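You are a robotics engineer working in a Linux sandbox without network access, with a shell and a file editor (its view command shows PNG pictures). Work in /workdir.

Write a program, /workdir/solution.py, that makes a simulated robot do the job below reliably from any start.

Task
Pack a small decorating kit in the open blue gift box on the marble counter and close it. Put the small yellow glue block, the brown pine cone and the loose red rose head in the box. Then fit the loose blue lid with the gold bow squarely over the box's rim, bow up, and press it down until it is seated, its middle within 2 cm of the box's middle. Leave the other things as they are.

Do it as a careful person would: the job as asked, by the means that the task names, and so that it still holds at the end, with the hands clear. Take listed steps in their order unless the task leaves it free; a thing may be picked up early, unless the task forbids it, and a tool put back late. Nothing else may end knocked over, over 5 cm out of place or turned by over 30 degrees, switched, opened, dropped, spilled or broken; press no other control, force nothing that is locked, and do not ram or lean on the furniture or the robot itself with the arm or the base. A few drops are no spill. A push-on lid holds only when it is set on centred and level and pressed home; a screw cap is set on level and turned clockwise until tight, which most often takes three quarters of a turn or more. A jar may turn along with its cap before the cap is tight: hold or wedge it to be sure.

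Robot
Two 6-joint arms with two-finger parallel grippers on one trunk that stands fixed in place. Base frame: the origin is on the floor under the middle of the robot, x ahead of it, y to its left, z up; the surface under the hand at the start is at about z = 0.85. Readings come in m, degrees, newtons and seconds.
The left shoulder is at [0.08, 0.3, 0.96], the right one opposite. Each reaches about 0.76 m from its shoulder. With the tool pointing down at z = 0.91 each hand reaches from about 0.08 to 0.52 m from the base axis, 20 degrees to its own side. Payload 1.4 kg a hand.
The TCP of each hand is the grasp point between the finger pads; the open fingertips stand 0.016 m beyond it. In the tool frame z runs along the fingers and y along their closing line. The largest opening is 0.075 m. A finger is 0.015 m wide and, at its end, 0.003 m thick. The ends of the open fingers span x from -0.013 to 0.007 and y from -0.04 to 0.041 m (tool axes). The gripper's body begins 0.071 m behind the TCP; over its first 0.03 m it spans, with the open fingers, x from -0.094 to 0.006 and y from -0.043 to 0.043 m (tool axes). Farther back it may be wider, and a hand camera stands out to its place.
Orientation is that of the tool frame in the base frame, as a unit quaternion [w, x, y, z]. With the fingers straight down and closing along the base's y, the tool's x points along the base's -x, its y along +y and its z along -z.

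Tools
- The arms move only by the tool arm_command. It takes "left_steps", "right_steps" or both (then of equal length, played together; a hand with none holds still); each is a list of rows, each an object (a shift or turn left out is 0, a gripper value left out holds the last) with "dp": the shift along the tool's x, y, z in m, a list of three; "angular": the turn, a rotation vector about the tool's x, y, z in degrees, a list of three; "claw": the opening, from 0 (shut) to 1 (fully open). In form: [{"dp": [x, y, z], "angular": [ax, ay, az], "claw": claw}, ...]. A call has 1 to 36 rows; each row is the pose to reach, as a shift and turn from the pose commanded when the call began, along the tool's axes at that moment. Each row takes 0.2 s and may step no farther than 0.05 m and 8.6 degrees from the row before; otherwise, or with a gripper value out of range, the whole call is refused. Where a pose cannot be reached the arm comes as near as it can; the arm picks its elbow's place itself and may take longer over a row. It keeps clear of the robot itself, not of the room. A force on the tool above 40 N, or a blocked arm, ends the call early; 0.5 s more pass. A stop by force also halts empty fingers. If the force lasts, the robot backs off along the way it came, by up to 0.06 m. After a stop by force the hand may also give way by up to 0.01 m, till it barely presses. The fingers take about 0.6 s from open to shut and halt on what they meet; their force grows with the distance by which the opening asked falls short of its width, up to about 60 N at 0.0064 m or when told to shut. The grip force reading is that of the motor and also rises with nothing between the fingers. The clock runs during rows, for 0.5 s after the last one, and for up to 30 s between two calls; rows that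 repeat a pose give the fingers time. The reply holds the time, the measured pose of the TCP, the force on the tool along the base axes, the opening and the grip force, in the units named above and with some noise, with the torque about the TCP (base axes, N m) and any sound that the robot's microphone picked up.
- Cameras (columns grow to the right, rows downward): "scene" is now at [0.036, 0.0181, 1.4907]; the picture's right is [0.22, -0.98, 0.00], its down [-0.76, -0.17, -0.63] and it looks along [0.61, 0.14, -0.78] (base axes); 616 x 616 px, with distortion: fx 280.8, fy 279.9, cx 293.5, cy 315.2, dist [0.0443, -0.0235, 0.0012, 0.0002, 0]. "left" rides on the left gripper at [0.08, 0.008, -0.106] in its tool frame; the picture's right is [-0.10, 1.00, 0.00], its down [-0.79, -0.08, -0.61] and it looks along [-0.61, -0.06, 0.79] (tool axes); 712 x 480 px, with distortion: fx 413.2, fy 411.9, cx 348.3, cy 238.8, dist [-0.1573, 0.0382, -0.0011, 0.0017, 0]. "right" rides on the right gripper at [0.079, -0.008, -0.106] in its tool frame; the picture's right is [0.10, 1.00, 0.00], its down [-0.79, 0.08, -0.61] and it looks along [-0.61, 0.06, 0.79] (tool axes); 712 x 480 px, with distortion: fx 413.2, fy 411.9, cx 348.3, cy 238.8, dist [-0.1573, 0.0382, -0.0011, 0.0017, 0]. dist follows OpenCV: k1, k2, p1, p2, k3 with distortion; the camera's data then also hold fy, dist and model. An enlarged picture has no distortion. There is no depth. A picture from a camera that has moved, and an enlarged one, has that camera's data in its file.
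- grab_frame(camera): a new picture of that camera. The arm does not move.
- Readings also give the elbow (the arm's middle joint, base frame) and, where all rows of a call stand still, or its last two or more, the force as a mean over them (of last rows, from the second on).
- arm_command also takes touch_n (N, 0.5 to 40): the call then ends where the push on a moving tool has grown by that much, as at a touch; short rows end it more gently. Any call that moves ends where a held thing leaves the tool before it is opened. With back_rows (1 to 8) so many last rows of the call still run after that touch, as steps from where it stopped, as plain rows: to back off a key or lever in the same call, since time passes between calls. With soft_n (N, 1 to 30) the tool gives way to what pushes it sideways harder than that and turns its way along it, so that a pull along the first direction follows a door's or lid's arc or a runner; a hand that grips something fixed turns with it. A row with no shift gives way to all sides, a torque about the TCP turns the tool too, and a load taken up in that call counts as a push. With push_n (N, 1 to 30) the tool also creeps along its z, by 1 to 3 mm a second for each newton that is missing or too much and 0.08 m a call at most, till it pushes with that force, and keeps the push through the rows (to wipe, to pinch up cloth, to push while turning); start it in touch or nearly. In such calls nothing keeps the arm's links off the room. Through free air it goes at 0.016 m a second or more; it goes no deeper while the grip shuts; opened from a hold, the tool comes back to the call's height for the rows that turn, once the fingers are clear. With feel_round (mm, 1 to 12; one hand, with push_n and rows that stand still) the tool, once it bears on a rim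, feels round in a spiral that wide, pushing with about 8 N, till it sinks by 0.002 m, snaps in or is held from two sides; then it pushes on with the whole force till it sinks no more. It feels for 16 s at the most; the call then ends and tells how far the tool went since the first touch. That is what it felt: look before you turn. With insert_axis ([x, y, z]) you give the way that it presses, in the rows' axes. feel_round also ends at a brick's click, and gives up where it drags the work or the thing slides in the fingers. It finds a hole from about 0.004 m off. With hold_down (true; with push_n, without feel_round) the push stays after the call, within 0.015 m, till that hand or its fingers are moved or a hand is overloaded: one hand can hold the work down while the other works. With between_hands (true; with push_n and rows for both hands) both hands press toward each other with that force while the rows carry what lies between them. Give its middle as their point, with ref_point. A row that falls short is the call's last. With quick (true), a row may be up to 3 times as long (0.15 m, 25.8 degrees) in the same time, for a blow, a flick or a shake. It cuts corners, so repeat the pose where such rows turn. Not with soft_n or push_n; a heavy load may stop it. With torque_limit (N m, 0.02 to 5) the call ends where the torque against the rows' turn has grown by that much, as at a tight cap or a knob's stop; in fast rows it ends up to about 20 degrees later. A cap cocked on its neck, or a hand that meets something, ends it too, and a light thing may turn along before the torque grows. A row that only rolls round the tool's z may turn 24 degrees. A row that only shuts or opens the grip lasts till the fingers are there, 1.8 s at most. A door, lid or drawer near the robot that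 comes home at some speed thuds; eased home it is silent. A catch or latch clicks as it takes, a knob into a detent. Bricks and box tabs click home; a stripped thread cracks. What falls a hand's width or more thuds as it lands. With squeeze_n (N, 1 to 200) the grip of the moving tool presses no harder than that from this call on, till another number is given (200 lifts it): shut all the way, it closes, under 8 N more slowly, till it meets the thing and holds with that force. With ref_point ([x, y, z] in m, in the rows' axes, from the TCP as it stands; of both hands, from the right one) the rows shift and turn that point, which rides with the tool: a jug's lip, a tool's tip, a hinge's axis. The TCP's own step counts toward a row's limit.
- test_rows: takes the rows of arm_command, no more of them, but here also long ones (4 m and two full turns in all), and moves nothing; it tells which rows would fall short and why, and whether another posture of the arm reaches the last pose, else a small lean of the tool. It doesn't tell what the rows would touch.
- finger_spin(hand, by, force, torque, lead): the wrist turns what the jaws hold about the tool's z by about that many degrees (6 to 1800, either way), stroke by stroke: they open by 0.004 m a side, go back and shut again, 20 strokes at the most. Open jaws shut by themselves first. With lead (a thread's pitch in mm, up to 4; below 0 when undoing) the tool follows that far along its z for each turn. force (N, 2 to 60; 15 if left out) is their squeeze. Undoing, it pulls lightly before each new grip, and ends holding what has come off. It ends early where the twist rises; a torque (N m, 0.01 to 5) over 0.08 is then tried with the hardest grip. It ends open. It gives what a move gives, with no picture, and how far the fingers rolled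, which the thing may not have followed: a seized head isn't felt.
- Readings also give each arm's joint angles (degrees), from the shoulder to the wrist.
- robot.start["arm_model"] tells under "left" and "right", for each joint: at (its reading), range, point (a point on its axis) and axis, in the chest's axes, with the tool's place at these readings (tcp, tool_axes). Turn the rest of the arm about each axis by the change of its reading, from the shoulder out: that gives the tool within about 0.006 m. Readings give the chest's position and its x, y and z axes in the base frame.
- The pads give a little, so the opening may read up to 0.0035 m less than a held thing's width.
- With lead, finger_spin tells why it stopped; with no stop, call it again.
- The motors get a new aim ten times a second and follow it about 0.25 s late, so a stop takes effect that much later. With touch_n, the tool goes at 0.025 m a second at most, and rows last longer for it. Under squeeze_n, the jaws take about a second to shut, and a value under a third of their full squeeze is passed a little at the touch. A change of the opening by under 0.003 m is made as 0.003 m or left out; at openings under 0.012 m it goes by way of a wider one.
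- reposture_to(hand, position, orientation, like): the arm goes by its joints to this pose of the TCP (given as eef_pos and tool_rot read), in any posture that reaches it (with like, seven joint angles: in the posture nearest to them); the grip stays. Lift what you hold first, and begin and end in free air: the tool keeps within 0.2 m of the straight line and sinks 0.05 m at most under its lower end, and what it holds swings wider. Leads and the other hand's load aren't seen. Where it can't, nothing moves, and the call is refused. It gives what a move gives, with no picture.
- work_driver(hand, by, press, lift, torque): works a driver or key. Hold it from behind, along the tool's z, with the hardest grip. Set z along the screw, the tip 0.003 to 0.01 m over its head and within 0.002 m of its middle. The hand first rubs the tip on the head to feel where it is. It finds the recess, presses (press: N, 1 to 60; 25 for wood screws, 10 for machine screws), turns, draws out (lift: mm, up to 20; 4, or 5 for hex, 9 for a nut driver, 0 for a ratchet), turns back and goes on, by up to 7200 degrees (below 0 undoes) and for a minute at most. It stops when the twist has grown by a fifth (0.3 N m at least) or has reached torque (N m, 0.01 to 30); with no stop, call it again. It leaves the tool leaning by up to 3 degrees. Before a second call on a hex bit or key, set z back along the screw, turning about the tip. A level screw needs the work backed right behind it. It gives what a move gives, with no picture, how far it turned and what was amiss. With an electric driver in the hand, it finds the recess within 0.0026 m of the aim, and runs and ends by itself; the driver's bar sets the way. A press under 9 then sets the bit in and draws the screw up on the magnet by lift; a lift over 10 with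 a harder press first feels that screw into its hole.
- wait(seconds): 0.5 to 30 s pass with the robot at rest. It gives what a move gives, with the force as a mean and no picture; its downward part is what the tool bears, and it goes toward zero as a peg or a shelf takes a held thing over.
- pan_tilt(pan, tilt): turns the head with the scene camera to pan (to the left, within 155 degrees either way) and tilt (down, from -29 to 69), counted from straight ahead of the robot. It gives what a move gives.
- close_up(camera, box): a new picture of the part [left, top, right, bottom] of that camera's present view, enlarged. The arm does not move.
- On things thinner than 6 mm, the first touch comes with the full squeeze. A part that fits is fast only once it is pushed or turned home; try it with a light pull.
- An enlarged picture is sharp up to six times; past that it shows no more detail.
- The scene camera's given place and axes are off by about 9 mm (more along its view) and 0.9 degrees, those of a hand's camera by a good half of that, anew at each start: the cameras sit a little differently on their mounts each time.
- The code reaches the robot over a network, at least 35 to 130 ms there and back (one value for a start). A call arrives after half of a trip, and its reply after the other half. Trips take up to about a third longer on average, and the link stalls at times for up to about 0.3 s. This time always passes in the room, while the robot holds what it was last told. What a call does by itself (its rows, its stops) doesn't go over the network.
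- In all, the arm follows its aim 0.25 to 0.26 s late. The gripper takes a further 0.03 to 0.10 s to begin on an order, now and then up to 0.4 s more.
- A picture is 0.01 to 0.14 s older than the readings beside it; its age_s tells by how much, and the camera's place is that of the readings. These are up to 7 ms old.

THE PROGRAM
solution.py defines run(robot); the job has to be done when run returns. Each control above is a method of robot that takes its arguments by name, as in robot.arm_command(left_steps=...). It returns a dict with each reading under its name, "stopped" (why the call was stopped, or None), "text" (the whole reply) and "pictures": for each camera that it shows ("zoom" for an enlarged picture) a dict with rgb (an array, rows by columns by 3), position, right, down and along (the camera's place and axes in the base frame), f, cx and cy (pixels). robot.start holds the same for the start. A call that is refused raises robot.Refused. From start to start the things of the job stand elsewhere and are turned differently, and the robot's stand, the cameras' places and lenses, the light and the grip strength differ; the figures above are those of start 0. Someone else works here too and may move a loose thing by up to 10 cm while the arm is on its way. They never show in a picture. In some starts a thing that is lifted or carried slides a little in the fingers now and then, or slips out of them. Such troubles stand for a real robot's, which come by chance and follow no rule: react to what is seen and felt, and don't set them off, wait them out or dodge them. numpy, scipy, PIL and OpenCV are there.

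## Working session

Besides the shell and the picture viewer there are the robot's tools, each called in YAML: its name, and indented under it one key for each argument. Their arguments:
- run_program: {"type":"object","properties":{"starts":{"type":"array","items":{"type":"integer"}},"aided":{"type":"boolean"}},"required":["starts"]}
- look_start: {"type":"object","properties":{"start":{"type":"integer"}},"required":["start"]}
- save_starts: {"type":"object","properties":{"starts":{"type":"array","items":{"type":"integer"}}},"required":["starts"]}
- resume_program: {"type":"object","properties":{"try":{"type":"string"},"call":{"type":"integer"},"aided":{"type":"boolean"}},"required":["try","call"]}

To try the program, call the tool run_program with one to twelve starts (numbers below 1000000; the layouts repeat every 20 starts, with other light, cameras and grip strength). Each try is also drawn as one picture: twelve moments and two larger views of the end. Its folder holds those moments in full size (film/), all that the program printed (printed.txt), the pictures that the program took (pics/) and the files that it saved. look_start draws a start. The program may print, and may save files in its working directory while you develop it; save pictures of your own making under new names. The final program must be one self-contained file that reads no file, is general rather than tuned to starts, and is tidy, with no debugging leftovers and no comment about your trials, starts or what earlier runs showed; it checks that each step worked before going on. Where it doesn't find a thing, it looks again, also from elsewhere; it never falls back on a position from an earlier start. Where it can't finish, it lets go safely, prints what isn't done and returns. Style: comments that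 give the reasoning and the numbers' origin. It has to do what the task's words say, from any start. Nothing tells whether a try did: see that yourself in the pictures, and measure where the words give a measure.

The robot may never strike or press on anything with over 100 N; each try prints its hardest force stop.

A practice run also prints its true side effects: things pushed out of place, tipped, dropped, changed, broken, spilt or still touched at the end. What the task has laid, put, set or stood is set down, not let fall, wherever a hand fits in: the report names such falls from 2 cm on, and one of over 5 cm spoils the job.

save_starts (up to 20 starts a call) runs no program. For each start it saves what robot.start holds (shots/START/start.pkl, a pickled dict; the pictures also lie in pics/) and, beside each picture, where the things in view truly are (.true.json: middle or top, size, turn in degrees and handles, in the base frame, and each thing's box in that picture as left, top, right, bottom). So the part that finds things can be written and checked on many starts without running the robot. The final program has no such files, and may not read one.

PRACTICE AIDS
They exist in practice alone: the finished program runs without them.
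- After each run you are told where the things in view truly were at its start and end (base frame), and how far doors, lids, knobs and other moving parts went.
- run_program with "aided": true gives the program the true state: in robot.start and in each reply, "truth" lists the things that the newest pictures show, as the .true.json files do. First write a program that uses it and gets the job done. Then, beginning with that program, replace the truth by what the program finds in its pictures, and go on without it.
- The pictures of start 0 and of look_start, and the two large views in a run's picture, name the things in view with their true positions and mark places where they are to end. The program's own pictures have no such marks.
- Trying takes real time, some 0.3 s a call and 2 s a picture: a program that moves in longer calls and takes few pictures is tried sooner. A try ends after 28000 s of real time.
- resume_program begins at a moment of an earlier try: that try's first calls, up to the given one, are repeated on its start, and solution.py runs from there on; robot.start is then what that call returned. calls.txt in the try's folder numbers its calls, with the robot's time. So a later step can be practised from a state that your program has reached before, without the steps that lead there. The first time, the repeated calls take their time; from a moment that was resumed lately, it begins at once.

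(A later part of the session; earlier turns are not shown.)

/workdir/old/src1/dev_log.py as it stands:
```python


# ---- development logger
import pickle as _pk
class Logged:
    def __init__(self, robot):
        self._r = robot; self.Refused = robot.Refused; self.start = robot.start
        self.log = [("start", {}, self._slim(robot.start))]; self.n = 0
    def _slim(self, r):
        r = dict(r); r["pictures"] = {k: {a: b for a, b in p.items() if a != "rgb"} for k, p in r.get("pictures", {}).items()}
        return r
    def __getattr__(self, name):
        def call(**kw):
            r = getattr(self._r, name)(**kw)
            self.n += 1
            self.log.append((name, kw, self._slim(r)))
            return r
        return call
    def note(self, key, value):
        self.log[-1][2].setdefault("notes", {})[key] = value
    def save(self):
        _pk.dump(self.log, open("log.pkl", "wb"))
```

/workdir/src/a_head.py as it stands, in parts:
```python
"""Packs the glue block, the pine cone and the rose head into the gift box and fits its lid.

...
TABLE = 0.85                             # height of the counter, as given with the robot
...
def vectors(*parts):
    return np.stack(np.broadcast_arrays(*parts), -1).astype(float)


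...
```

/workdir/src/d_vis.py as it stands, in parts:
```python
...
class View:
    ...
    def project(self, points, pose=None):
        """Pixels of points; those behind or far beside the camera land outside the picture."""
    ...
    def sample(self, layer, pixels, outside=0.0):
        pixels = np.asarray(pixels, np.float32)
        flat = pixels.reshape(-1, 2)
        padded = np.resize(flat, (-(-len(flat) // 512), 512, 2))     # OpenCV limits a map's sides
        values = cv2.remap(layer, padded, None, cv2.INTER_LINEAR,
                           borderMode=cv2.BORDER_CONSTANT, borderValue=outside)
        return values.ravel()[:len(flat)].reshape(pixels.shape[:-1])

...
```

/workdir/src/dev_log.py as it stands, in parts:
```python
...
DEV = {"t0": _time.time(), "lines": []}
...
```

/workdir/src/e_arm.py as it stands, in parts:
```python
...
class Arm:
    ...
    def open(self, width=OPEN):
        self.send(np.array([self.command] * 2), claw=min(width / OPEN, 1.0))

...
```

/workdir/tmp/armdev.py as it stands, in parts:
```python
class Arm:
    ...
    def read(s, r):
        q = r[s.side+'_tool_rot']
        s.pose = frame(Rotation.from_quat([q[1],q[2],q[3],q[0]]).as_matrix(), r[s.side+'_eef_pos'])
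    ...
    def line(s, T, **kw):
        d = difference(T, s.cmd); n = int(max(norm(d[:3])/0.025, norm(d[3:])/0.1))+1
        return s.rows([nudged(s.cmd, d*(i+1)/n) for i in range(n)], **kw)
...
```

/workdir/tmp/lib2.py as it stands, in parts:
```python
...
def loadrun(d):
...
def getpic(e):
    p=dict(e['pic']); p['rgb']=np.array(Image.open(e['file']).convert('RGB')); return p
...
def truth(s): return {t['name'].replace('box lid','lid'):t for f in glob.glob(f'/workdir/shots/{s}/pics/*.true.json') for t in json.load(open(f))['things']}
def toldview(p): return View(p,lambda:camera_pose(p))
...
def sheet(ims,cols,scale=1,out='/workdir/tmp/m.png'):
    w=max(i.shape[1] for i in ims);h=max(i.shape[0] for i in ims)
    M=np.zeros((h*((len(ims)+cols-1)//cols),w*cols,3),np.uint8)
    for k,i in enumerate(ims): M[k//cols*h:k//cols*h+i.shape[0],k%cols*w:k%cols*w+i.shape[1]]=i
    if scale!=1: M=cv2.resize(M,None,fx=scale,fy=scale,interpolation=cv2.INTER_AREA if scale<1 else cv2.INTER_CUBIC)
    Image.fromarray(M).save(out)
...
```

```bash
cd /workdir; cat src/h_job.py src/dev_log.py
```

```text
# ---------------------------------------------------------------- the job

class Job:
    """The steps of the job. Each checks its outcome and raises Trouble if it did not work."""

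    def __init__(self, robot):
        self.robot, belief = robot, Belief()
        self.left, self.right = self.arms = [Arm(robot, side, belief) for side in ("left", "right")]
        self.things = [kind(belief) for kind in (Box, Lid, Glue, Cone, Rose)]
        self.box, self.lid, *self.items = self.things
        self.eyes = Eyes(robot, belief, self.arms, self.things)
        self.places, self.measured = [], []
        DEV["job"] = self  #DEV

    # ---- getting about

    def planner(self, arm):
        self.places += [thing.middle[:2] for thing in self.things
                        if thing.anchor is not None and not thing.holder]
        return Planner(arm, self.things, (np.min(self.places, 0), np.max(self.places, 0)))

    def travel(self, arm, goal):
        arm.go(self.planner(arm).route(goal))

    @staticmethod
    def berth(arm):
        """Where a hand waits: high and to its own side, out of the scene camera's way."""
        side = np.sign(arm.link.base[1])
        return frame(pointing(side * 0.6, 0.6), [0.29, side * 0.46, TABLE + 0.21])

    def park(self, *arms):
        for arm in arms:
            if norm(arm.tool[:3, 3] - self.berth(arm)[:3, 3]) > 0.03:
                self.travel(arm, self.berth(arm))

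    def other(self, arm):
        return self.left if arm is self.right else self.right

    def begin(self):
        """Clears the view and looks for all things. Nothing near the hands is higher than the box."""
        for arm in self.arms:
            arm.view(self.robot.start["pictures"][arm.side])
            arm.go(between(arm.tool, away(arm.link, arm.tool, 1, 0.13, 0.02, 0, 0.2)))
            arm.view()
            arm.go(between(arm.tool, self.berth(arm)))
        self.robot.pan_tilt(pan=0, tilt=50)
        view = self.eyes.wide()
        for thing in self.things:
            self.eyes.search(view, thing)

    def ready(self, arm):
        """Gives an arm the counter to itself; two looks at the box then tell its offsets."""
        self.park(self.other(arm))
        if arm not in self.measured:
            for slant in (0.4, -0.5):
                self.travel(arm, self.planner(arm).lookout(self.box.middle, slant))
                self.check(arm, self.box)
            self.measured.append(arm)

    # ---- looking

    def check(self, arm, *things):
        """Looks at things with the scene camera and a hand's; True if the first one was seen."""
        view, seen = arm.view(), []
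        for thing in things:
            seen.append(self.eyes.sight(self.eyes.close(thing.middle), thing)
                        | self.eyes.sight(view, thing))
            truth_of(thing, arm)  #DEV
        return seen[0]

    def stays(self, arm, thing, planned, within):
        """Whether a thing is still about where it was when the hand's way was planned."""
        if not self.check(arm, thing):
            raise Trouble(f"the {thing.name} is not seen where it was")
        step = difference(thing.pose, planned)
        return norm(step[:3]) < within and (not thing.period or norm(step[3:]) < 10 * DEGREE)

    def find(self, thing):
        """Makes sure of a thing's place, looking from elsewhere if need be; False if it is unseen."""
        eyes = self.eyes
        if thing.anchor is not None and eyes.sight(eyes.close(thing.middle), thing):
            return True
        self.park(*self.arms)
        if thing.anchor is not None and eyes.sight(eyes.close(thing.middle), thing):
            return True
        return eyes.search(eyes.wide(), thing)

    # ---- packing

    def pack(self, item):
        """Takes an item one step nearer to being packed."""
        if not item.holder:
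            if not self.find(item):
                raise Trouble(f"the {item.name} is nowhere to be seen")
            if self.eyes.in_box(item.pose):
                item.packed = True
                return
            self.take(item)
        self.put(item.holder, item)

    def take(self, item):
        arm = self.right
        self.ready(arm)
        way, width, taking, total = self.planner(arm).pick(item, self.box)
        say("PICK", item.name, "cost", round(taking, 1), round(total, 1), "width", round(width * 1000), "tilt", round(180 - np.degrees(tilt_of(way[0]))))  #DEV
        if taking > Planner.FAILS:
            raise Trouble(f"no hand can get at the {item.name}")
        planned = item.pose

        def follow():
            return shifted(way, (item.pose - planned)[:3, 3])

        self.travel(arm, way[-1])
        if not self.stays(arm, item, planned, 0.015):
            raise Trouble(f"the {item.name} has been moved")
        arm.go(follow()[:2:-1], 0.015, claw=width / OPEN)
        if not self.stays(arm, item, planned, 0.015):
            raise Trouble(f"the {item.name} has been moved")
        way = follow()
        arm.go(way[2::-1], 0.01)
        say("  err", difference(way[0], arm.tool) * 1000)  #DEV
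        arm.settle(way[0], 0.002)
        say("  err", difference(way[0], arm.tool) * 1000)  #DEV
        arm.shut(item.squeeze)
        say("  width", round(arm.width * 1000, 1), arm.reply[arm.side + "_gripper_force"])  #DEV
        if arm.width < 0.015:
            raise Trouble(f"the fingers missed the {item.name}")
        # The fingers have centred it between them.
        held = inverse(arm.tool) @ item.pose
        held[1, 3] -= carry(inverse(arm.tool), [item.middle])[0, 1]
        arm.hold(item, held)
        arm.go(way[1:], 0.015)

    def put(self, arm, item):
        box = self.box
        self.check(arm, item)
        say("  width", round(arm.width * 1000, 1))  #DEV
        planner = self.planner(arm)
        way, cost = planner.drop(item, box)
        say("DROP", item.name, "cost", round(cost, 1), "uv", planner.last[:2] * 1000, "turn/tip/bank", np.degrees(planner.last[2:5]), "fall", round(planner.last[5] * 1000), "tilt", round(180 - np.degrees(tilt_of(way[0]))))  #DEV
        planned = box.pose
        self.travel(arm, way[-1])
        if not self.stays(arm, box, planned, 0.015):
            raise Trouble("the box has been moved")
        way = box.pose @ inverse(planned) @ way
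        arm.go(way[:4:-1], 0.012)
        say("  err", difference(way[5], arm.tool) * 1000)  #DEV
        arm.go(way[4::-1], 0.01, touching=True)
        say("  err", difference(way[0], arm.tool) * 1000, arm.reply[arm.side + "_force"], round(arm.width * 1000, 1))  #DEV
        if (arm.tool - way[0])[2, 3] > 0.012:
            raise Trouble("the hand does not get down into the box")
        self.eyes.close(box.middle); truth_of(item, arm); truth_of(box, arm)  #DEV
        arm.release(arm.width + 0.01, TABLE + BOX_FLOOR)
        arm.go(way[1:], 0.012)
        arm.open()
        item.packed = self.check(arm, item) and self.eyes.in_box(item.pose)

    # ---- closing

    def closed(self):
        """Whether the lid is believed to be seated. On the rim it would be 13 mm or 10 degrees off."""
        pose = self.lid.pose
        return (self.eyes.in_box(pose) and abs(pose[2, 3] - TABLE - LID_SEAT) < 0.007
                and tilt_of(pose) < 5 * DEGREE)

    def close(self):
        """Takes the lid one step nearer to being seated."""
        lid, box = self.lid, self.box
        if not lid.holder:
            for thing in (box, lid):
                if not self.find(thing):
                    raise Trouble(f"the {thing.name} is nowhere to be seen")
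            if self.closed():
                lid.packed = True
                return
            arm, grip, spot = self.lid_plan()
            self.take_lid(arm, *grip)
            if spot is not None:
                self.set_down(arm, shifted(spot, np.array([[0.0], [HOVER]]) * UP) @ inverse(arm.held))
                return
        self.fit(lid.holder)

    def lid_plan(self):
        """The arm that takes the lid, its grip, and the spot where it hands it over, if it has to."""
        lid, box = self.lid, self.box
        planners = [self.planner(arm) for arm in self.arms]
        plans = []
        for planner in planners:
            best, cost = cheapest(partial(planner.closing, lid, box, lid.pose[None]),
                                  Planner.CLOSING_RANGES, 25)
            plans.append((cost, planner.arm, best[1:], None))
        for first, second in permutations(planners):
            def relay(x, y, yaw, *values):
                spot = standing(x, y, yaw)
                return (first.lid_move(lid, lid.pose[None], spot, [], *values[:3])
                        + second.closing(lid, box, spot, *values[3:]))

            if min(plan[0] for plan in plans) > 6:
                best, cost = cheapest(
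                    relay, first.spots + Planner.GRIP_RANGES + Planner.CLOSING_RANGES, 50)
                plans.append((cost + 2, first.arm, best[3:6], standing(*best[:3])))
        say("LID plans", [(round(p[0], 1), p[1].side, p[2] * [57.3, 1, 57.3]) for p in plans])  #DEV
        cost, *plan = min(plans, key=lambda plan: plan[0])
        if cost > 2 * Planner.FAILS:
            raise Trouble("no hand can take the lid to the box")
        if plan[0] not in self.measured:
            self.ready(plan[0])
            return self.lid_plan()
        return plan

    def take_lid(self, arm, pitch, end, twist):
        lid, planned, grip = self.lid, self.lid.pose, bow_grip(pitch, end)
        twisted = frame(turn(2, twist)) @ grip
        self.ready(arm)
        self.travel(arm, planned @ twisted @ STAND_OFF)
        if not self.stays(arm, lid, planned, 0.015):
            raise Trouble("the lid has been moved")
        goal = lid.pose @ twisted
        arm.go(between(arm.tool, goal), 0.012)
        arm.settle(goal)
        arm.shut(lid.squeeze)
        say("  width", round(arm.width * 1000, 1), arm.reply[arm.side + "_gripper_force"])  #DEV
        if not 0.01 < arm.width < 0.022:
            raise Trouble("the fingers did not get the bow's knot")
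        arm.hold(lid, inverse(grip))
        arm.go(between(arm.tool, shifted(arm.tool, HOVER * UP)), 0.015)
        self.check(arm, lid)
        say("  held vs plan", difference(arm.held, inverse(grip)) * 1000)  #DEV

    def set_down(self, arm, way):
        """Sets the hand's load on the counter, by a way up from there."""
        self.travel(arm, way[-1])
        arm.go(way[::-1], 0.01, touching=True)
        arm.press(way[0], 4)
        arm.press(arm.tool, 0)
        arm.release(OPEN, TABLE)
        arm.go(way[1:], 0.015)

    def fit(self, arm):
        lid, box, eyes = self.lid, self.box, self.eyes
        quarters = np.arange(4)
        costs = self.planner(arm).bow_ways(
            lid, np.array([seat(box, quarter) for quarter in quarters]), inverse(arm.held), [box.name])
        quarter = costs.argmin()
        say("FIT costs", costs)  #DEV

        def way():
            return hook(seat(box, quarter), arm.link.base) @ inverse(arm.held)

        def look():
            view, planned = eyes.close(box.middle + 0.07 * UP, 0.14), box.pose
            if not eyes.sight(view, box) or norm(difference(box.pose, planned)[:3]) > 0.01:
                raise Trouble("the box is not seen where it was")
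            if not (eyes.sight(view, lid) or eyes.sight(arm.view(), lid)):
                raise Trouble("the lid is not seen in the hand")
            say("  rel", difference(lid.pose, seat(box, quarter)) * np.repeat([1000, 57.3], 3), *true_rel())  #DEV

        self.travel(arm, shifted(seat(box, quarter), HOVER * UP) @ inverse(arm.held))
        look()
        arm.go(between(arm.tool, way()[0]), 0.015)
        look()
        stages = way()
        arm.settle(stages[0])
        for stage in stages[1:]:
            arm.go(stage, 0.004, touching=True)
        arm.press(stages[-1], 8)
        say("  err", difference(stages[-1], arm.tool) * 1000)  #DEV
        if (arm.tool - stages[-1])[2, 3] > 0.007:
            raise Trouble("the lid has come down on the rim")
        arm.press(stages[-1], 20)
        arm.press(stages[-1], 0)
        arm.release(OPEN)
        arm.go(between(arm.tool, shifted(arm.tool, HOVER * UP)), 0.015)
        self.park(arm)

    # ---- trouble

    def recover(self):
        """Notes a lost load and backs the hands out into free air."""
        for arm in self.arms:
            if arm.load and arm.width < 0.008:
                arm.release(arm.width, TABLE)
            elif not arm.load and arm.width < OPEN - 0.025:
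                arm.open(arm.width + 0.01)
            if arm.tool[2, 3] < TABLE + 0.15:
                arm.move(self.planner(arm).way_out(), 0.012)
            if not arm.load and arm.width < OPEN - 0.001:
                arm.open()

    def persist(self, step, thing):
        for _ in range(8):
            try:
                step()
            except Trouble as trouble:
                print(f"{thing.name}: {trouble}")
                self.recover()
            if thing.packed:
                return True
        return False

    def work(self):
        self.begin()
        for item in self.items:
            self.persist(partial(self.pack, item), item)
        if all(item.packed for item in self.items):
            self.persist(self.close, self.lid)
        self.park(*self.arms)


# ---- development logger
import pickle as _pk, time as _time
DEV = {"t0": _time.time(), "lines": []}
np.set_printoptions(suppress=True, linewidth=220, precision=1)
def say(*a):
    print("[%3d %s]" % (DEV["log"].n if "log" in DEV else 0, DEV["log"].pic if "log" in DEV else ""), *a, flush=True)
class Logged:
    def __init__(self, robot):
        self.truth = {}; self._r = robot; self.Refused = robot.Refused; self.start = robot.start
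        self.log = [("start", {}, self._slim(robot.start))]; self.n = 0; self.pic = ""
        DEV["log"] = self
    def _slim(self, r):
        r = dict(r); r["pictures"] = {k: {a: b for a, b in p.items() if a != "rgb"} for k, p in r.get("pictures", {}).items()}
        for t in r.get("truth", []) or []:
            if hasattr(self, "truth"): self.truth[t["name"]] = t
        return r
    def __getattr__(self, name):
        def call(**kw):
            r = getattr(self._r, name)(**kw)
            self.n += 1
            if "camera" in kw: self.pic = kw["camera"][0] + ("z" if name == "close_up" else "")
            self.log.append((name, kw, self._slim(r)))
            if name == "arm_command":
                extra = [l for l in r["text"].split("\n") if not l.startswith(("t:", "left", "right", "chest", "head"))]
                if r["stopped"] or extra: say("REPLY", r["stopped"], [e[:300] for e in extra if not e.startswith("tru")])
            return r
        return call
    def note(self, key, value):
        self.log[-1][2].setdefault("notes", {})[key] = value
    def save(self):
        _pk.dump(self.log, open("log.pkl", "wb"))
        say("real time %.0f s" % (_time.time() - DEV["t0"]))
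def true_of(name):
    t = DEV["log"].truth.get(name)
    return t and (t["centre"], t["yaw"], t["tilt"], t["foot_top_z"])
def true_rel():
    a, b = true_of("box lid"), true_of("gift box")
    return ("TRUE", (np.array(a[0]) - b[0]) * 1000 - [0, 0, 48.5], (a[1] - b[1] + 45) % 90 - 45, a[2]) if a and b else ()
def truth_of(thing, arm):
    t = true_of({"lid": "box lid"}.get(thing.name, thing.name))
    if t: say("    TRUE", thing.name, t, "est-true", (thing.middle - t[0]) * 1000)
```

```bash
cd /workdir; ls runs | tail -20; cat tmp/lib2.py; cat tmp/t17.py | head -60; cat mont.py; ls runs/012_start7; ls shots/0 shots/0/pics
```

```text
003_start17
004_start0
005_start1
006_start1
007_start1
008_start1
008_start4
009_start1
009_start4
010_start1
011_start1
011_start7
012_start0
012_start11
012_start14
012_start15
012_start17
012_start2
012_start7
012_start8
import glob,json,pickle,os,re,time,sys
from PIL import Image
for f in sorted(glob.glob('/workdir/src/[a-z]_*.py')): exec(compile(open(f).read(),f,'exec'))
say=lambda *a: print(*a)
DEV={}
np.set_printoptions(suppress=True,linewidth=200,precision=2)
def loadpic(path):
    p=json.load(open(path[:-4]+'.json')); p['rgb']=np.array(Image.open(path).convert('RGB')); return p
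def loadrun(d):
    log=pickle.load(open(d+'/log.pkl','rb'))
    files=sorted(glob.glob(d+'/pics/*.png')); files=[f for f in files if not os.path.basename(f).startswith('000')]
    it=iter(files); out=[]; last={}
    for name,kw,r in log:
        for k,v in r.items():
            if k.startswith(('left_','right_')): last[k]=v
        if name in('grab_frame','close_up'):
            out.append(dict(file=next(it),cam=kw['camera'],kind=name,reply=r,state=dict(last),pic=list(r['pictures'].values())[0]))
    return log,out
def getpic(e):
    p=dict(e['pic']); p['rgb']=np.array(Image.open(e['file']).convert('RGB')); return p
def toolpose(r,h):
    q=r[h+'_tool_rot']; return frame(Rotation.from_quat([q[1],q[2],q[3],q[0]]).as_matrix(),r[h+'_eef_pos'])
def truepose(t): return standing(t['centre'][0],t['centre'][1],np.radians(t['yaw']+90*(t['name']=='box lid')))
def truth(s): return {t['name'].replace('box lid','lid'):t for f in glob.glob(f'/workdir/shots/{s}/pics/*.true.json') for t in json.load(open(f))['things']}
def toldview(p): return View(p,lambda:camera_pose(p))
STARTS=[s for s in range(20) if s!=3]
def sheet(ims,cols,scale=1,out='/workdir/tmp/m.png'):
    w=max(i.shape[1] for i in ims);h=max(i.shape[0] for i in ims)
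    M=np.zeros((h*((len(ims)+cols-1)//cols),w*cols,3),np.uint8)
    for k,i in enumerate(ims): M[k//cols*h:k//cols*h+i.shape[0],k%cols*w:k%cols*w+i.shape[1]]=i
    if scale!=1: M=cv2.resize(M,None,fx=scale,fy=scale,interpolation=cv2.INTER_AREA if scale<1 else cv2.INTER_CUBIC)
    Image.fromarray(M).save(out)
def layers(v):
    im=np.zeros(v.rgb.shape,np.float32)+30
    for n,c in dict(blue=(0,80,255),yellow=(255,255,0),brown=(0,255,160),red=(255,0,0)).items(): im+=v.colour(n)[...,None]*np.array(c)
    return im.clip(0,255).astype(np.uint8)
exec(open('/workdir/tmp/lib2.py').read())
class Fake:
    def __init__(s,n): s.start=pickle.load(open(f'/workdir/shots/{n}/start.pkl','rb'))
def area(T):
    p=[t.middle[:2] for t in T]; return np.min(p,0),np.max(p,0)
def world(s):
    b=Belief(); r=Fake(s); tr=truth(s); T=[c(b) for c in (Box,Lid,Glue,Cone,Rose)]
    for t in T: t.stand(truepose(tr[t.name]))
    return Arm(r,'left',b),Arm(r,'right',b),T
if __name__=='__main__':
  print(len(FINGER_POINTS),len(BODY_POINTS),len(OUTER_POINTS))
  for s in [int(a) for a in sys.argv[1:]] or STARTS:
    L,R,T=world(s); box=T[0]
    for it in [T[int(c)] for c in os.environ.get('O','234')]:
        t0=time.time(); P=Planner(R,T,area(T)); way,w,ct,c=P.pick(it,box); t1=time.time()
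        R.read=way[0]; it.free(it.pose,.001,R); R.load=it
        P=Planner(R,T,area(T)); w2,c2=P.drop(it,box); v=P.last; held=inverse(R.tool)@it.pose
        st=P.strain(w2,it.width+.008,it,held,[it.name],True,.008).max()
        print('%2d %-10s pick %.1f (%.1f) w %.0f tilt %.0f roll %4.0f| drop %.1f strain %.1f uv %s turn/tip/bank %s fall %.0f way %s room %.0f | %.1fs %.1fs'%(s,it.name,ct,c,w*1000,180-np.degrees(tilt_of(way[0])),np.degrees(R.posture(way[0])[5]),c2,st,(v[:2]*1000).round(),np.degrees(v[2:5]).round(),v[5]*1000,(v[6:]*[1000,1000,57]).round(),1000*R.link.room(R.posture(w2)).min(),t1-t0,time.time()-t1))
        it.stand(w2[0]@held,height=TABLE+BOX_FLOOR); R.load=None; it.packed=True
import sys
from PIL import Image, ImageDraw
def mont(files,out,cols=3,scale=1.0):
    ims=[Image.open(f).convert('RGB') for f in files]
    w=max(i.width for i in ims);h=max(i.height for i in ims)
    rows=(len(ims)+cols-1)//cols
    M=Image.new('RGB',(w*cols,h*rows))
    for k,im in enumerate(ims):
        ImageDraw.Draw(im).text((4,4),'/'.join(files[k].split('/')[-3:]),fill=(255,0,255))
        M.paste(im,((k%cols)*w,(k//cols)*h))
    if scale!=1: M=M.resize((int(M.width*scale),int(M.height*scale)),Image.LANCZOS)
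    M.save(out)
if __name__=='__main__':
    mont(sys.argv[3:],'/workdir/tmp/m.png',int(sys.argv[1]),float(sys.argv[2]))
calls.txt
film
film.png
log.pkl
pics
printed.txt
solution.py
shots/0:
pics
start.pkl

shots/0/pics:
000_left.json
000_left.png
000_left.true.json
000_right.json
000_right.png
000_right.true.json
000_scene.json
000_scene.png
000_scene.true.json
```

View /workdir/start0/pics/000_scene.png

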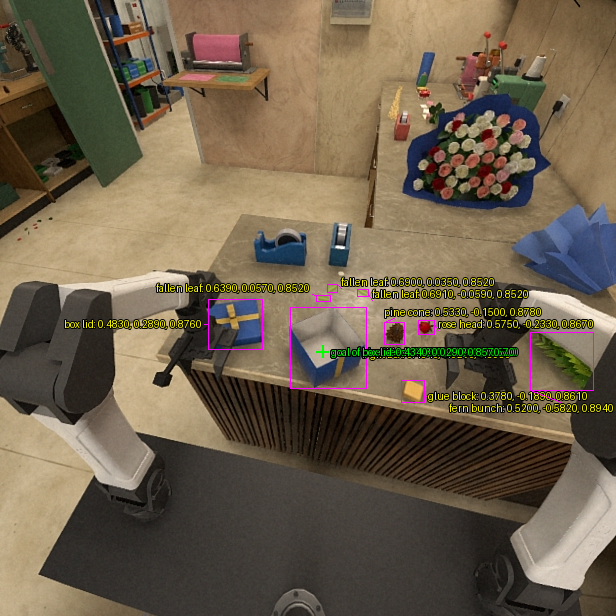

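```bash
cd /workdir; cat > tmp/t26.py <<'E'
exec(open('/workdir/tmp/lib2.py').read())
ims=[]
for s in (0,7,8,11,15,17,2,14):
    log,pics=loadrun(f'runs/012_start{s}')
    e=[e for e in pics if e['cam']=='scene' and e['kind']=='grab_frame'][0]
    v=toldview(getpic(e))
    xs=np.arange(.26,.80,.002); ys=np.arange(.55,-.55,-.002)
    P=vectors(xs[::-1,None],ys[None,:],TABLE); px=v.project(P)
    im=np.stack([v.sample(v.rgb[...,k],px) for k in range(3)],-1).astype(np.uint8)
    im=np.ascontiguousarray(im)
    for x in (.3,.35,.4,.45): cv2.line(im,(0,int((.798-x)/.002)),(12,int((.798-x)/.002)),(255,0,255))
    cv2.putText(im,str(s),(5,20),0,.7,(255,0,255),2)
    ims.append(im)
    tr=truth(s); print(s,{k:np.round(t['centre'][:2],3).tolist() for k,t in tr.items() if k in('lid','gift box','glue block','pine cone','rose head')})
sheet(ims,2,1.3)
E
python tmp/t26.py
```

```text
0 {'glue block': [0.378, -0.189], 'gift box': [0.434, 0.029], 'pine cone': [0.533, -0.15], 'rose head': [0.575, -0.233], 'lid': [0.483, 0.289]}
7 {'glue block': [0.426, -0.257], 'gift box': [0.513, 0.001], 'pine cone': [0.463, -0.16], 'rose head': [0.559, -0.213], 'lid': [0.607, 0.201]}
8 {'glue block': [0.369, 0.007], 'gift box': [0.581, 0.001], 'pine cone': [0.605, -0.156], 'rose head': [0.514, -0.202], 'lid': [0.488, 0.329]}
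11 {'glue block': [0.402, -0.074], 'gift box': [0.446, 0.133], 'pine cone': [0.502, -0.086], 'rose head': [0.539, -0.183], 'lid': [0.425, 0.312]}
15 {'glue block': [0.475, -0.163], 'gift box': [0.632, -0.056], 'pine cone': [0.581, -0.2], 'rose head': [0.449, -0.253], 'lid': [0.572, 0.167]}
17 {'glue block': [0.504, -0.196], 'gift box': [0.642, -0.047], 'pine cone': [0.652, -0.165], 'rose head': [0.617, -0.241], 'lid': [0.639, 0.144]}
2 {'glue block': [0.559, -0.182], 'gift box': [0.485, 0.016], 'pine cone': [0.623, -0.073], 'rose head': [0.486, -0.205], 'lid': [0.594, 0.344]}
14 {'glue block': [0.432, -0.177], 'gift box': [0.558, -0.079], 'pine cone': [0.546, -0.192], 'rose head': [0.587, -0.261], 'lid': [0.477, 0.195]}
```

View /workdir/tmp/m.png

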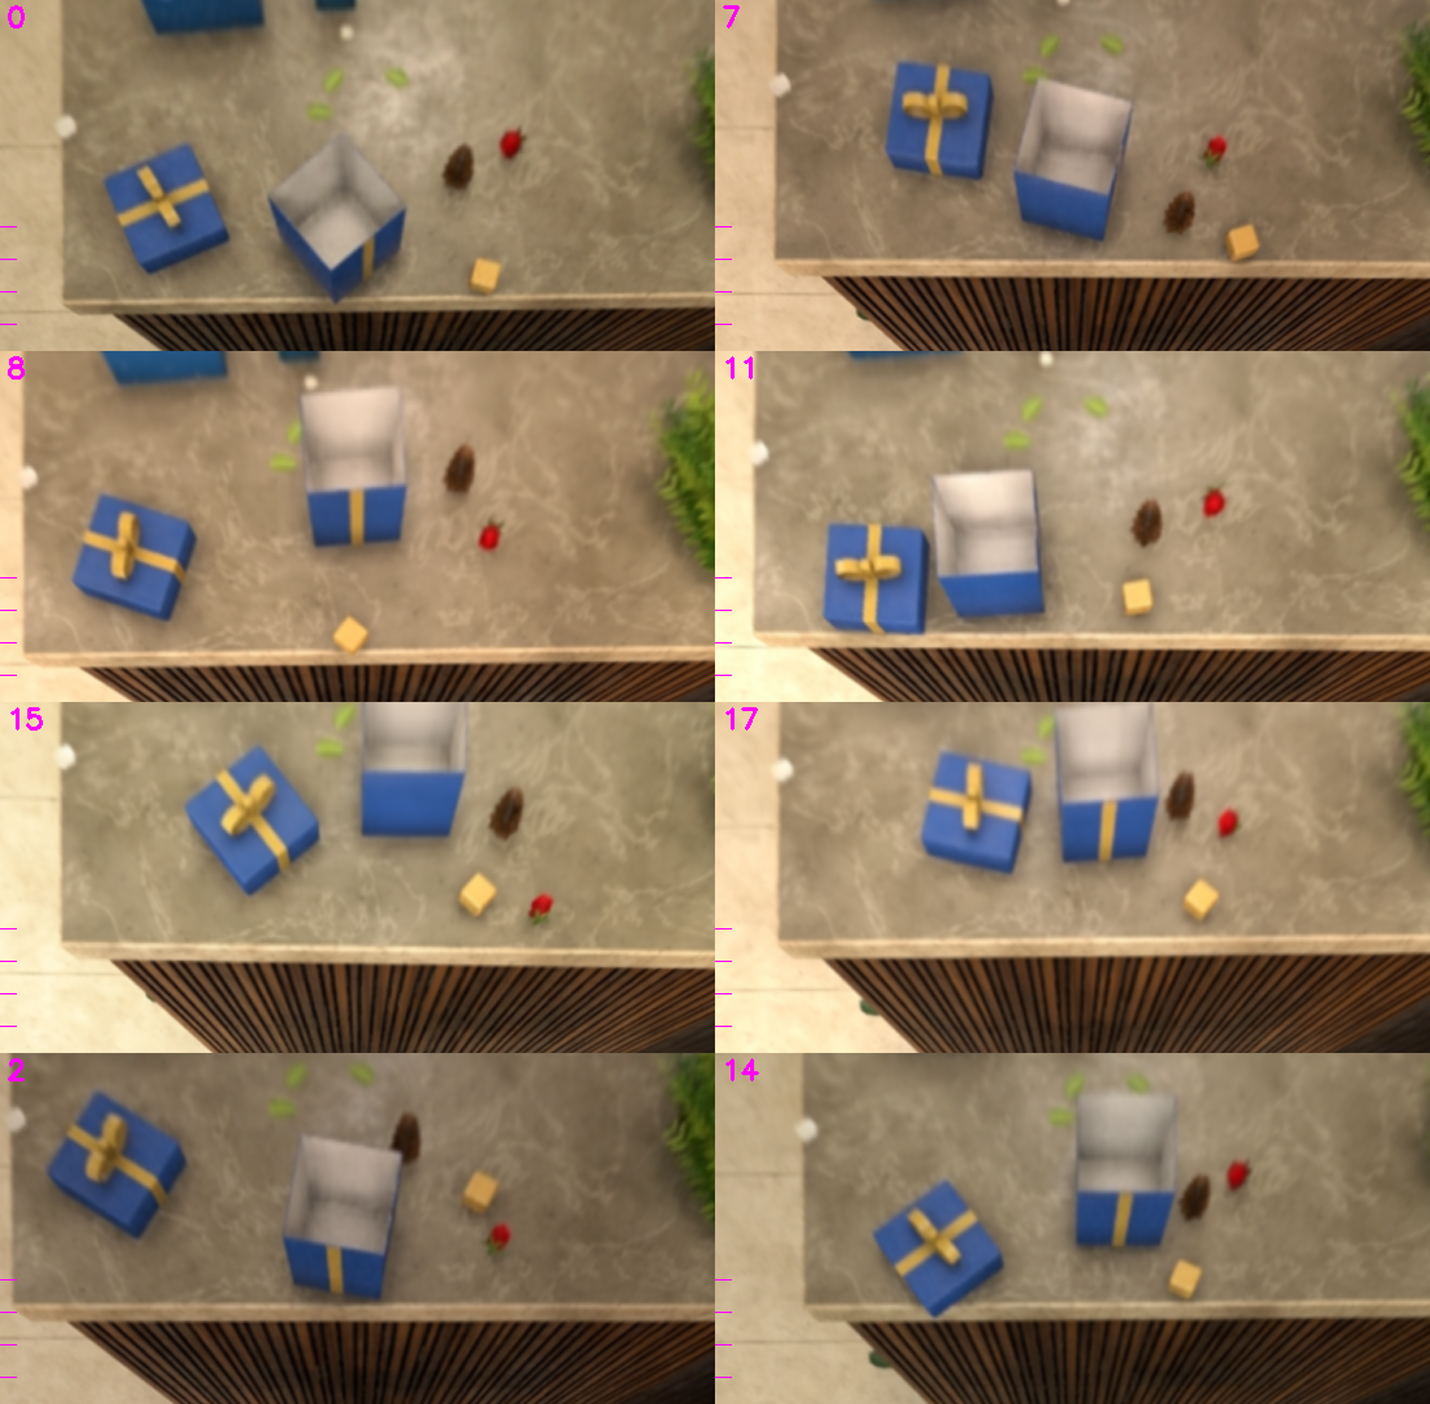

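```bash
cd /workdir; cat tmp/t22.py; for s in 0 7 8 11 15 17 2 14; do echo "== $s"; grep -h "left the tool\|PICK\|  width\|DROP" runs/012_start$s/printed.txt | cut -c1-110 | sed 's/turn\/tip.*//' | awk '{printf "%s | ", $0} /DROP|left the/ {print ""}' | sed 's/  */ /g' | cut -c1-260; done
```

```text
import pickle,sys
log=pickle.load(open(f'runs/{sys.argv[1]}/log.pkl','rb')); h=sys.argv[4] if len(sys.argv)>4 else 'right'
for k in range(int(sys.argv[2]),int(sys.argv[3])+1):
    n,kw,r=log[k]
    if n=='arm_command':
        rows=kw.get(h+'_steps') or []
        print(k,'t',r['t'],len(rows),'rows claw',rows and rows[0].get('claw'),{a:b for a,b in kw.items() if 'steps' not in a},r[h+'_eef_pos'],'w',r[h+'_width'],'g',r[h+'_gripper_force'],'F',r[h+'_force'],r.get('heard'),(r['stopped'] or '')[:60])
    else: print(k,n,kw.get('camera'))
== 0
[ 22 sz] PICK glue block cost 0.1 2.7 width 74 tilt 28 | [ 33 sz] width 39.7 10.8 | [ 36 sz] width 39.7 | [ 36 sz] DROP glue block cost 2.4 uv [14.4 34.1] | 
[ 50 sz] PICK pine cone cost 0.1 2.0 width 75 tilt 11 | [ 63 sz] width 32.0 14.9 | [ 64 sz] REPLY stopped in row 9 (right hand): the held thing left the tool; the commanded pose is now the meas | 
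pine cone: the right arm stopped: stopped in row 9 (right hand): the held thing left the tool; the commanded p | 
[ 67 sz] width 0.0 | [ 67 sz] DROP pine cone cost 543.4 uv [-42. 42.] | 
== 7
[ 20 sz] PICK glue block cost 0.2 3.3 width 71 tilt 28 | [ 29 sz] PICK glue block cost 0.2 2.8 width 74 tilt 28 | [ 40 sz] width 40.0 13.4 | [ 41 sz] REPLY stopped in row 14 (right hand): the held thing left the tool; the commanded pose is now the mea | 
glue block: the right arm stopped: stopped in row 14 (right hand): the held thing left the tool; the commanded | 
[ 44 sz] width 0.0 | [ 44 sz] DROP glue block cost 2.7 uv [16.1 33.2] | 
[ 60 sz] PICK glue block cost 0.2 2.9 width 73 tilt 28 | [ 70 sz] width 40.0 6.7 | [ 71 sz] REPLY stopped in row 14 (right hand): the held thing left the tool; the commanded pose is now the mea | 
glue block: the right arm stopped: stopped in row 14 (right hand): the held thing left the tool; the commanded | 
[ 74 sz] width 0.0 | [ 74 sz] DROP glue block cost 3.0 uv [14.9 32.2] | 
[ 92 sz] PICK pine cone cost 0.3 3.1 width 72 tilt 31 | [102 sz] width 37.0 10.1 | [105 sz] width 37.0 | [105 sz] DROP pine cone cost 3.0 uv [11. 31.7] | 
[119 sz] PICK rose head cost 0.2 1.9 width 73 tilt 24 | [131 sz] width 35.3 4.8 | [134 sz] width 35.3 | [134 sz] DROP rose head cost 1.4 uv [ 38.1 -14.8] | 
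== 8
[ 20 sz] PICK glue block cost 0.2 3.4 width 75 tilt 37 | [ 30 sz] width 39.8 11.5 | [ 33 sz] width 39.8 | [ 33 sz] DROP glue block cost 3.1 uv [25.3 22.1] | 
[ 47 sz] PICK pine cone cost 0.7 3.5 width 74 tilt 35 | [ 57 sz] width 38.4 11.1 | [ 58 sz] REPLY stopped in row 6 (right hand): the held thing left the tool; the commanded pose is now the meas | 
pine cone: the right arm stopped: stopped in row 6 (right hand): the held thing left the tool; the commanded p | 
[ 61 sz] width 0.0 | [ 61 sz] DROP pine cone cost 51.2 uv [-8.4 34.7] | 
[ 77 sz] PICK pine cone cost 0.7 3.4 width 75 tilt 35 | [ 86 sz] width 38.0 10.5 | [ 87 sz] REPLY stopped in row 6 (right hand): the held thing left the tool; the commanded pose is now the meas | 
pine cone: the right arm stopped: stopped in row 6 (right hand): the held thing left the tool; the commanded p | 
[ 91 sz] PICK pine cone cost 0.7 3.5 width 75 tilt 35 | [100 sz] width 35.9 11.5 | [103 sz] width 35.2 | [103 sz] DROP pine cone cost 2.0 uv [-4.2 27.8] | 
[111 sz] width 35.2 | [111 sz] DROP pine cone cost 1.8 uv [-4.8 28.3] | 
[119 sz] width 32.4 | [119 sz] DROP pine cone cost 1.8 uv [-5.1 29.2] | 
[127 sz] width 31.5 | [127 sz] DROP pine cone cost 1.9 uv [-4.9 29.9] | 
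[135 sz] width 31.5 | [135 sz] DROP pine cone cost 2.7 uv [-4.8 26.7] | 
[140 sz] REPLY stopped in row 13 (right hand): the held thing left the tool; the commanded pose is now the mea | 
pine cone: the right arm stopped: stopped in row 13 (right hand): the held thing left the tool; the commanded | 
[144 sz] PICK rose head cost 1.0 12.2 width 71 tilt 39 | [154 sz] width 26.7 6.8 | [157 sz] width 26.5 | [157 sz] DROP rose head cost 13.1 uv [ 21.5 -30.1] | 
[162 sz] width 26.5 | [162 sz] DROP rose head cost 19.9 uv [ 34. -24.2] | 
== 11
[ 20 sz] PICK glue block cost 0.3 3.6 width 74 tilt 35 | [ 29 sz] width 40.4 8.3 | [ 32 sz] width 40.4 | [ 32 sz] DROP glue block cost 3.4 uv [23.1 16.9] | 
[ 48 sz] PICK pine cone cost 0.8 4.1 width 69 tilt 26 | [ 57 sz] width 35.8 10.9 | [ 60 sz] width 35.4 | [ 60 sz] DROP pine cone cost 2.5 uv [-22.5 12.2] | 
[ 75 sz] PICK rose head cost 0.6 1.3 width 72 tilt 26 | [ 86 sz] width 26.2 5.5 | [ 89 sz] width 26.2 | [ 89 sz] DROP rose head cost 0.6 uv [ 15.5 -27.8] | 
[120 sz] width 15.6 46.9 | [121 sz] REPLY stopped in row 7 (left hand): the held thing left the tool; the commanded pose is now the measu | 
lid: the left arm stopped: stopped in row 7 (left hand): the held thing left the tool; the commanded pose is n | 
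[135 sz] width 15.6 48.2 | 
== 15
[ 20 sz] PICK glue block cost 0.4 4.3 width 74 tilt 38 | [ 30 sz] width 40.6 9.1 | [ 33 sz] width 39.6 | [ 33 sz] DROP glue block cost 3.8 uv [27.5 15. ] | 
[ 47 sz] PICK pine cone cost 0.8 9.9 width 68 tilt 38 | [ 56 sz] width 36.0 7.8 | [ 59 sz] width 35.8 | [ 59 sz] DROP pine cone cost 6.0 uv [-12.5 -0.2] | 
[ 63 sz] REPLY stopped in row 5 (right hand): the held thing left the tool; the commanded pose is now the meas | 
pine cone: the right arm stopped: stopped in row 5 (right hand): the held thing left the tool; the commanded p | 
[ 66 sz] width 0.0 | [ 66 sz] DROP pine cone cost 6.0 uv [-12.6 -0.4] | 
[ 93 sz] PICK rose head cost 0.7 10.3 width 67 tilt 35 | [105 sz] width 20.8 7.9 | [108 sz] width 20.8 | [108 sz] DROP rose head cost 8.8 uv [-7.2 -3.7] | 
== 17
[ 20 sz] PICK glue block cost 0.6 6.4 width 75 tilt 38 | [ 31 sz] width 41.2 12.6 | [ 34 sz] width 41.2 | [ 34 sz] DROP glue block cost 4.9 uv [22.6 23.2] | 
[ 48 sz] PICK pine cone cost 0.5 12.4 width 71 tilt 49 | [ 58 sz] width 36.8 12.6 | [ 61 sz] width 36.8 | [ 61 sz] DROP pine cone cost 11.9 uv [ 36.5 -20.3] | 
[ 76 sz] PICK rose head cost 0.6 10.2 width 71 tilt 42 | [ 86 sz] width 30.2 4.2 | [ 89 sz] width 30.2 | [ 89 sz] DROP rose head cost 9.6 uv [ 2.6 -13.4] | 
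== 2
[ 20 sz] PICK glue block cost 0.2 2.9 width 75 tilt 28 | [ 30 sz] width 39.7 11.8 | [ 33 sz] width 39.7 | [ 33 sz] DROP glue block cost 2.9 uv [33.4 14.5] | 
[ 48 sz] PICK pine cone cost 0.7 3.1 width 74 tilt 37 | [ 59 sz] width 38.3 13.7 | [ 62 sz] width 37.1 | [ 62 sz] DROP pine cone cost 2.1 uv [-28.3 18.1] | 
[ 76 sz] PICK rose head cost 0.1 0.5 width 75 tilt 15 | [ 87 sz] width 29.9 3.5 | [ 90 sz] width 29.9 | [ 90 sz] DROP rose head cost 0.3 uv [ -8.2 -27. ] | 
[119 sz] width 16.5 41.7 | 
== 14
[ 20 sz] PICK glue block cost 0.2 2.8 width 73 tilt 28 | [ 28 sz] PICK glue block cost 0.2 2.7 width 73 tilt 27 | [ 37 sz] width 40.3 6.9 | [ 40 sz] width 40.0 | [ 40 sz] DROP glue block cost 2.8 uv [31. 12.8] | 
[ 54 sz] PICK pine cone cost 0.7 3.0 width 73 tilt 31 | [ 65 sz] width 37.7 9.0 | [ 68 sz] width 37.5 | [ 68 sz] DROP pine cone cost 2.3 uv [ 1.5 15.2] | 
[ 76 sz] width 36.0 | [ 76 sz] DROP pine cone cost 2.2 uv [ 1.5 18.1] | 
[ 84 sz] width 35.7 | [ 84 sz] DROP pine cone cost 2.1 uv [-14.9 18.2] | 
[ 98 sz] PICK rose head cost 0.2 0.9 width 71 tilt 18 | [110 sz] width 32.5 2.8 | [113 sz] width 32.5 | [113 sz] DROP rose head cost 0.6 uv [ 14. -29.4] | 
[134 sz] width 16.8 53.6 | 
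```

```bash
cd /workdir; python tmp/t22.py 012_start15 98 112; echo; python tmp/t22.py 012_start2 92 110
```

```text
98 grab_frame right
99 close_up scene
100 t 153.0 10 rows claw None {} [0.4589, -0.2507, 0.881] w 0.066 g 0.0 F [-4.1, 0.2, -0.3] None 
101 t 154.2 3 rows claw None {} [0.4549, -0.2538, 0.88] w 0.066 g 0.0 F [0.3, 0.6, -0.3] None 
102 t 155.4 3 rows claw None {} [0.457, -0.2542, 0.8806] w 0.066 g 0.1 F [0.8, 0.1, 1.4] None 
103 t 159.8 3 rows claw 0.0 {'squeeze_n': 4.0} [0.4568, -0.2557, 0.8789] w 0.0236 g 11.3 F [1.3, 0.3, 1.1] None 
104 t 161.5 3 rows claw 0.0 {'squeeze_n': 4.0} [0.4574, -0.255, 0.8791] w 0.0208 g 8.5 F [-0.3, 0.2, 0.5] None 
105 t 162.7 3 rows claw 0.0 {'squeeze_n': 4.0} [0.4574, -0.255, 0.8791] w 0.0208 g 7.9 F [0.4, -0.3, 0.7] None 
106 t 166.8 17 rows claw None {} [0.39, -0.2523, 1.0092] w 0.0208 g 7.9 F [1.2, -1.0, -0.7] None 
107 grab_frame right
108 close_up scene
109 t 172.2 17 rows claw None {} [0.6119, -0.0915, 1.0188] w 0.0206 g 6.7 F [-6.9, -2.9, -2.9] None 
110 grab_frame right
111 close_up scene
112 t 175.1 9 rows claw None {} [0.6152, -0.0782, 0.9689] w 0.0204 g 5.7 F [-2.2, -1.3, 0.0] None 

92 grab_frame right
93 close_up scene
94 t 166.8 9 rows claw None {} [0.453, -0.0195, 0.9503] w 0.0299 g 3.5 F [-7.9, -3.9, -3.4] None 
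95 t 170.3 15 rows claw None {} [0.4671, -0.0124, 0.8778] w 0.0299 g 2.9 F [0.2, -0.3, 1.5] None 
96 close_up scene
97 t 171.6 2 rows claw 0.532 {} [0.4669, -0.0125, 0.8754] w 0.0397 g 0.0 F [-3.2, -2.7, -0.3] None 
98 t 175.7 18 rows claw None {} [0.4444, -0.0247, 1.0007] w 0.0397 g 0.1 F [-3.9, -3.5, -5.1] None 
99 t 177.3 2 rows claw 1.0 {} [0.4451, -0.0254, 1.0003] w 0.0748 g 0.2 F [-0.3, 0.0, 0.1] None 
100 grab_frame right
101 close_up scene
102 close_up scene
103 close_up scene
104 t 186.2 33 rows claw None {} [0.2862, -0.4593, 1.0599] w 0.0748 g 0.1 F [2.2, -1.7, 2.8] None 
105 t 192.3 0 rows claw [] {} [0.2861, -0.4592, 1.0597] w 0.0748 g 0.0 F [1.5, -1.6, 2.2] None 
106 grab_frame left
107 close_up scene
108 t 196.5 0 rows claw [] {} [0.286, -0.4593, 1.0596] w 0.0748 g 0.1 F [0.8, -0.9, 1.4] None 
109 grab_frame left
110 close_up scene
```

```bash
cd /workdir; python - <<'E'
import re
s=open('src/dev_log.py').read()
s=s.replace('''def say(*a):
    print("[%3d %s]" % (DEV["log"].n if "log" in DEV else 0, DEV["log"].pic if "log" in DEV else ""), *a, flush=True)''','''_LOG = open("log.txt", "a")
def say(*a):
    print("[%3d %s]" % (DEV["log"].n if "log" in DEV else 0, DEV["log"].pic if "log" in DEV else ""), *a, flush=True, file=_LOG)''')
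open('src/dev_log.py','w').write(s)
E
cp solution.py tmp/solution_dev012.py
cat > solution.py <<'E'
def run(robot):
    def rows(claw, n=2): return [{"claw": claw}] * n
    for w in (.040, .0368, .0336, .0304, .0272, .024):
        r = robot.arm_command(right_steps=rows(w / .075), squeeze_n=3)
        print(w, r["t"], r["right_width"], r["right_gripper_force"], r["stopped"])
        if r["right_gripper_force"] > 2: break
    r = robot.arm_command(right_steps=rows(w / .075), squeeze_n=3)
    print(w, r["t"], r["right_width"], r["right_gripper_force"], r["stopped"])
    robot.grab_frame(camera="right")
    r = robot.arm_command(right_steps=[{"dp": [0, 0, -.01 * k]} for k in range(1, 6)])
    print(r["t"], r["right_width"], r["right_gripper_force"], r["stopped"])
    robot.grab_frame(camera="right")
E
```

```text
(no output)
```

resume_program:
  try: "012_start15"
  call: 102

```text
start 15: the program ran to its end; ended at 166 s after 10 calls; force stops 0; side effects: rose head is still touched; picture: runs/013_start15/film.png
truly, at the start (base frame, m): glue block middle [0.475, -0.163, 0.861], turned 138.0 degrees; gift box middle [0.632, -0.056, 0.898], turned 0.0 degrees; pine cone middle [0.581, -0.2, 0.878], turned 54.0 degrees; rose head middle [0.449, -0.253, 0.867], turned -8.0 degrees; box lid middle [0.572, 0.167, 0.876], turned 129.0 degrees; fern bunch middle [0.57, -0.582, 0.894], turned -90.0 degrees; fallen leaf middle [0.689, 0.057, 0.852], turned -90.0 degrees; fallen leaf middle [0.74, 0.035, 0.852], turned -40.0 degrees
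truly, at the end (base frame, m): glue block middle [0.66, -0.035, 0.865], turned 101.0 degrees; gift box middle [0.632, -0.056, 0.898], turned 0.0 degrees; rose head middle [0.423, -0.247, 0.906], turned -8.0 degrees; box lid middle [0.572, 0.167, 0.876], turned 129.0 degrees; fern bunch middle [0.57, -0.582, 0.894], turned -90.0 degrees; fallen leaf middle [0.689, 0.057, 0.852], turned -90.0 degrees; fallen leaf middle [0.74, 0.035, 0.852], turned -40.0 degrees; rose petal middle [0.672, 0.453, 0.852], turned -100.0 degrees
truly, parts that move: blue small tape dispenser roll turns from 0 (shut) to 360 (open) degrees: -0 at the start, -0 to -0 on the way, -0 at the end; blue tape dispenser roll turns from 0 (shut) to 360 (open) degrees: -0 at the start, -0 to -0 on the way, -0 at the end
0.04 158.0 0.039 0.0 None
0.0368 159.0 0.036 0.0 None
0.0336 160.0 0.033 0.0 None
0.0304 161.0 0.03 0.0 None
0.0272 161.9 0.0276 1.2 stopped in row 2 (right hand): the held thing left the tool; the commanded pose is now the measured one
0.024 163.4 0.0252 3.4 None
0.024 164.4 0.025 5.4 None
166.1 0.025 5.3 None
```

```bash
cd /workdir; cat > solution.py <<'E'
def run(robot):
    def rows(claw, n=2): return [{"claw": claw}] * n
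    for k in range(4):
        r = robot.arm_command(right_steps=rows(0, 1 if k == 0 else 2), squeeze_n=2)
        print(r["t"], r["right_width"], r["right_gripper_force"], r["stopped"])
    robot.grab_frame(camera="right")
    r = robot.arm_command(right_steps=[{"dp": [0, 0, -.01 * k]} for k in range(1, 6)])
    print(r["t"], r["right_width"], r["right_gripper_force"], r["stopped"])
    robot.grab_frame(camera="right")
E
```

```text
(no output)
```

resume_program:
  try: "012_start15"
  call: 102

```text
start 15: the program ran to its end; ended at 164 s after 7 calls; force stops 0; side effects: rose head is still touched; picture: runs/014_start15/film.png
truly, at the start (base frame, m): glue block middle [0.475, -0.163, 0.861], turned 138.0 degrees; gift box middle [0.632, -0.056, 0.898], turned 0.0 degrees; pine cone middle [0.581, -0.2, 0.878], turned 54.0 degrees; rose head middle [0.449, -0.253, 0.867], turned -8.0 degrees; box lid middle [0.572, 0.167, 0.876], turned 129.0 degrees; fern bunch middle [0.57, -0.582, 0.894], turned -90.0 degrees; fallen leaf middle [0.689, 0.057, 0.852], turned -90.0 degrees; fallen leaf middle [0.74, 0.035, 0.852], turned -40.0 degrees
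truly, at the end (base frame, m): glue block middle [0.66, -0.035, 0.865], turned 101.0 degrees; gift box middle [0.632, -0.056, 0.898], turned 0.0 degrees; rose head middle [0.424, -0.247, 0.904], turned -8.0 degrees; box lid middle [0.572, 0.167, 0.876], turned 129.0 degrees; fern bunch middle [0.57, -0.582, 0.894], turned -90.0 degrees; fallen leaf middle [0.689, 0.057, 0.852], turned -90.0 degrees; fallen leaf middle [0.74, 0.035, 0.852], turned -40.0 degrees; rose petal middle [0.672, 0.453, 0.852], turned -100.0 degrees
158.8 0.0274 2.2 None
159.8 0.0272 2.0 None
160.8 0.0272 1.5 None
161.8 0.0272 2.2 None
163.5 0.0272 2.2 None
```

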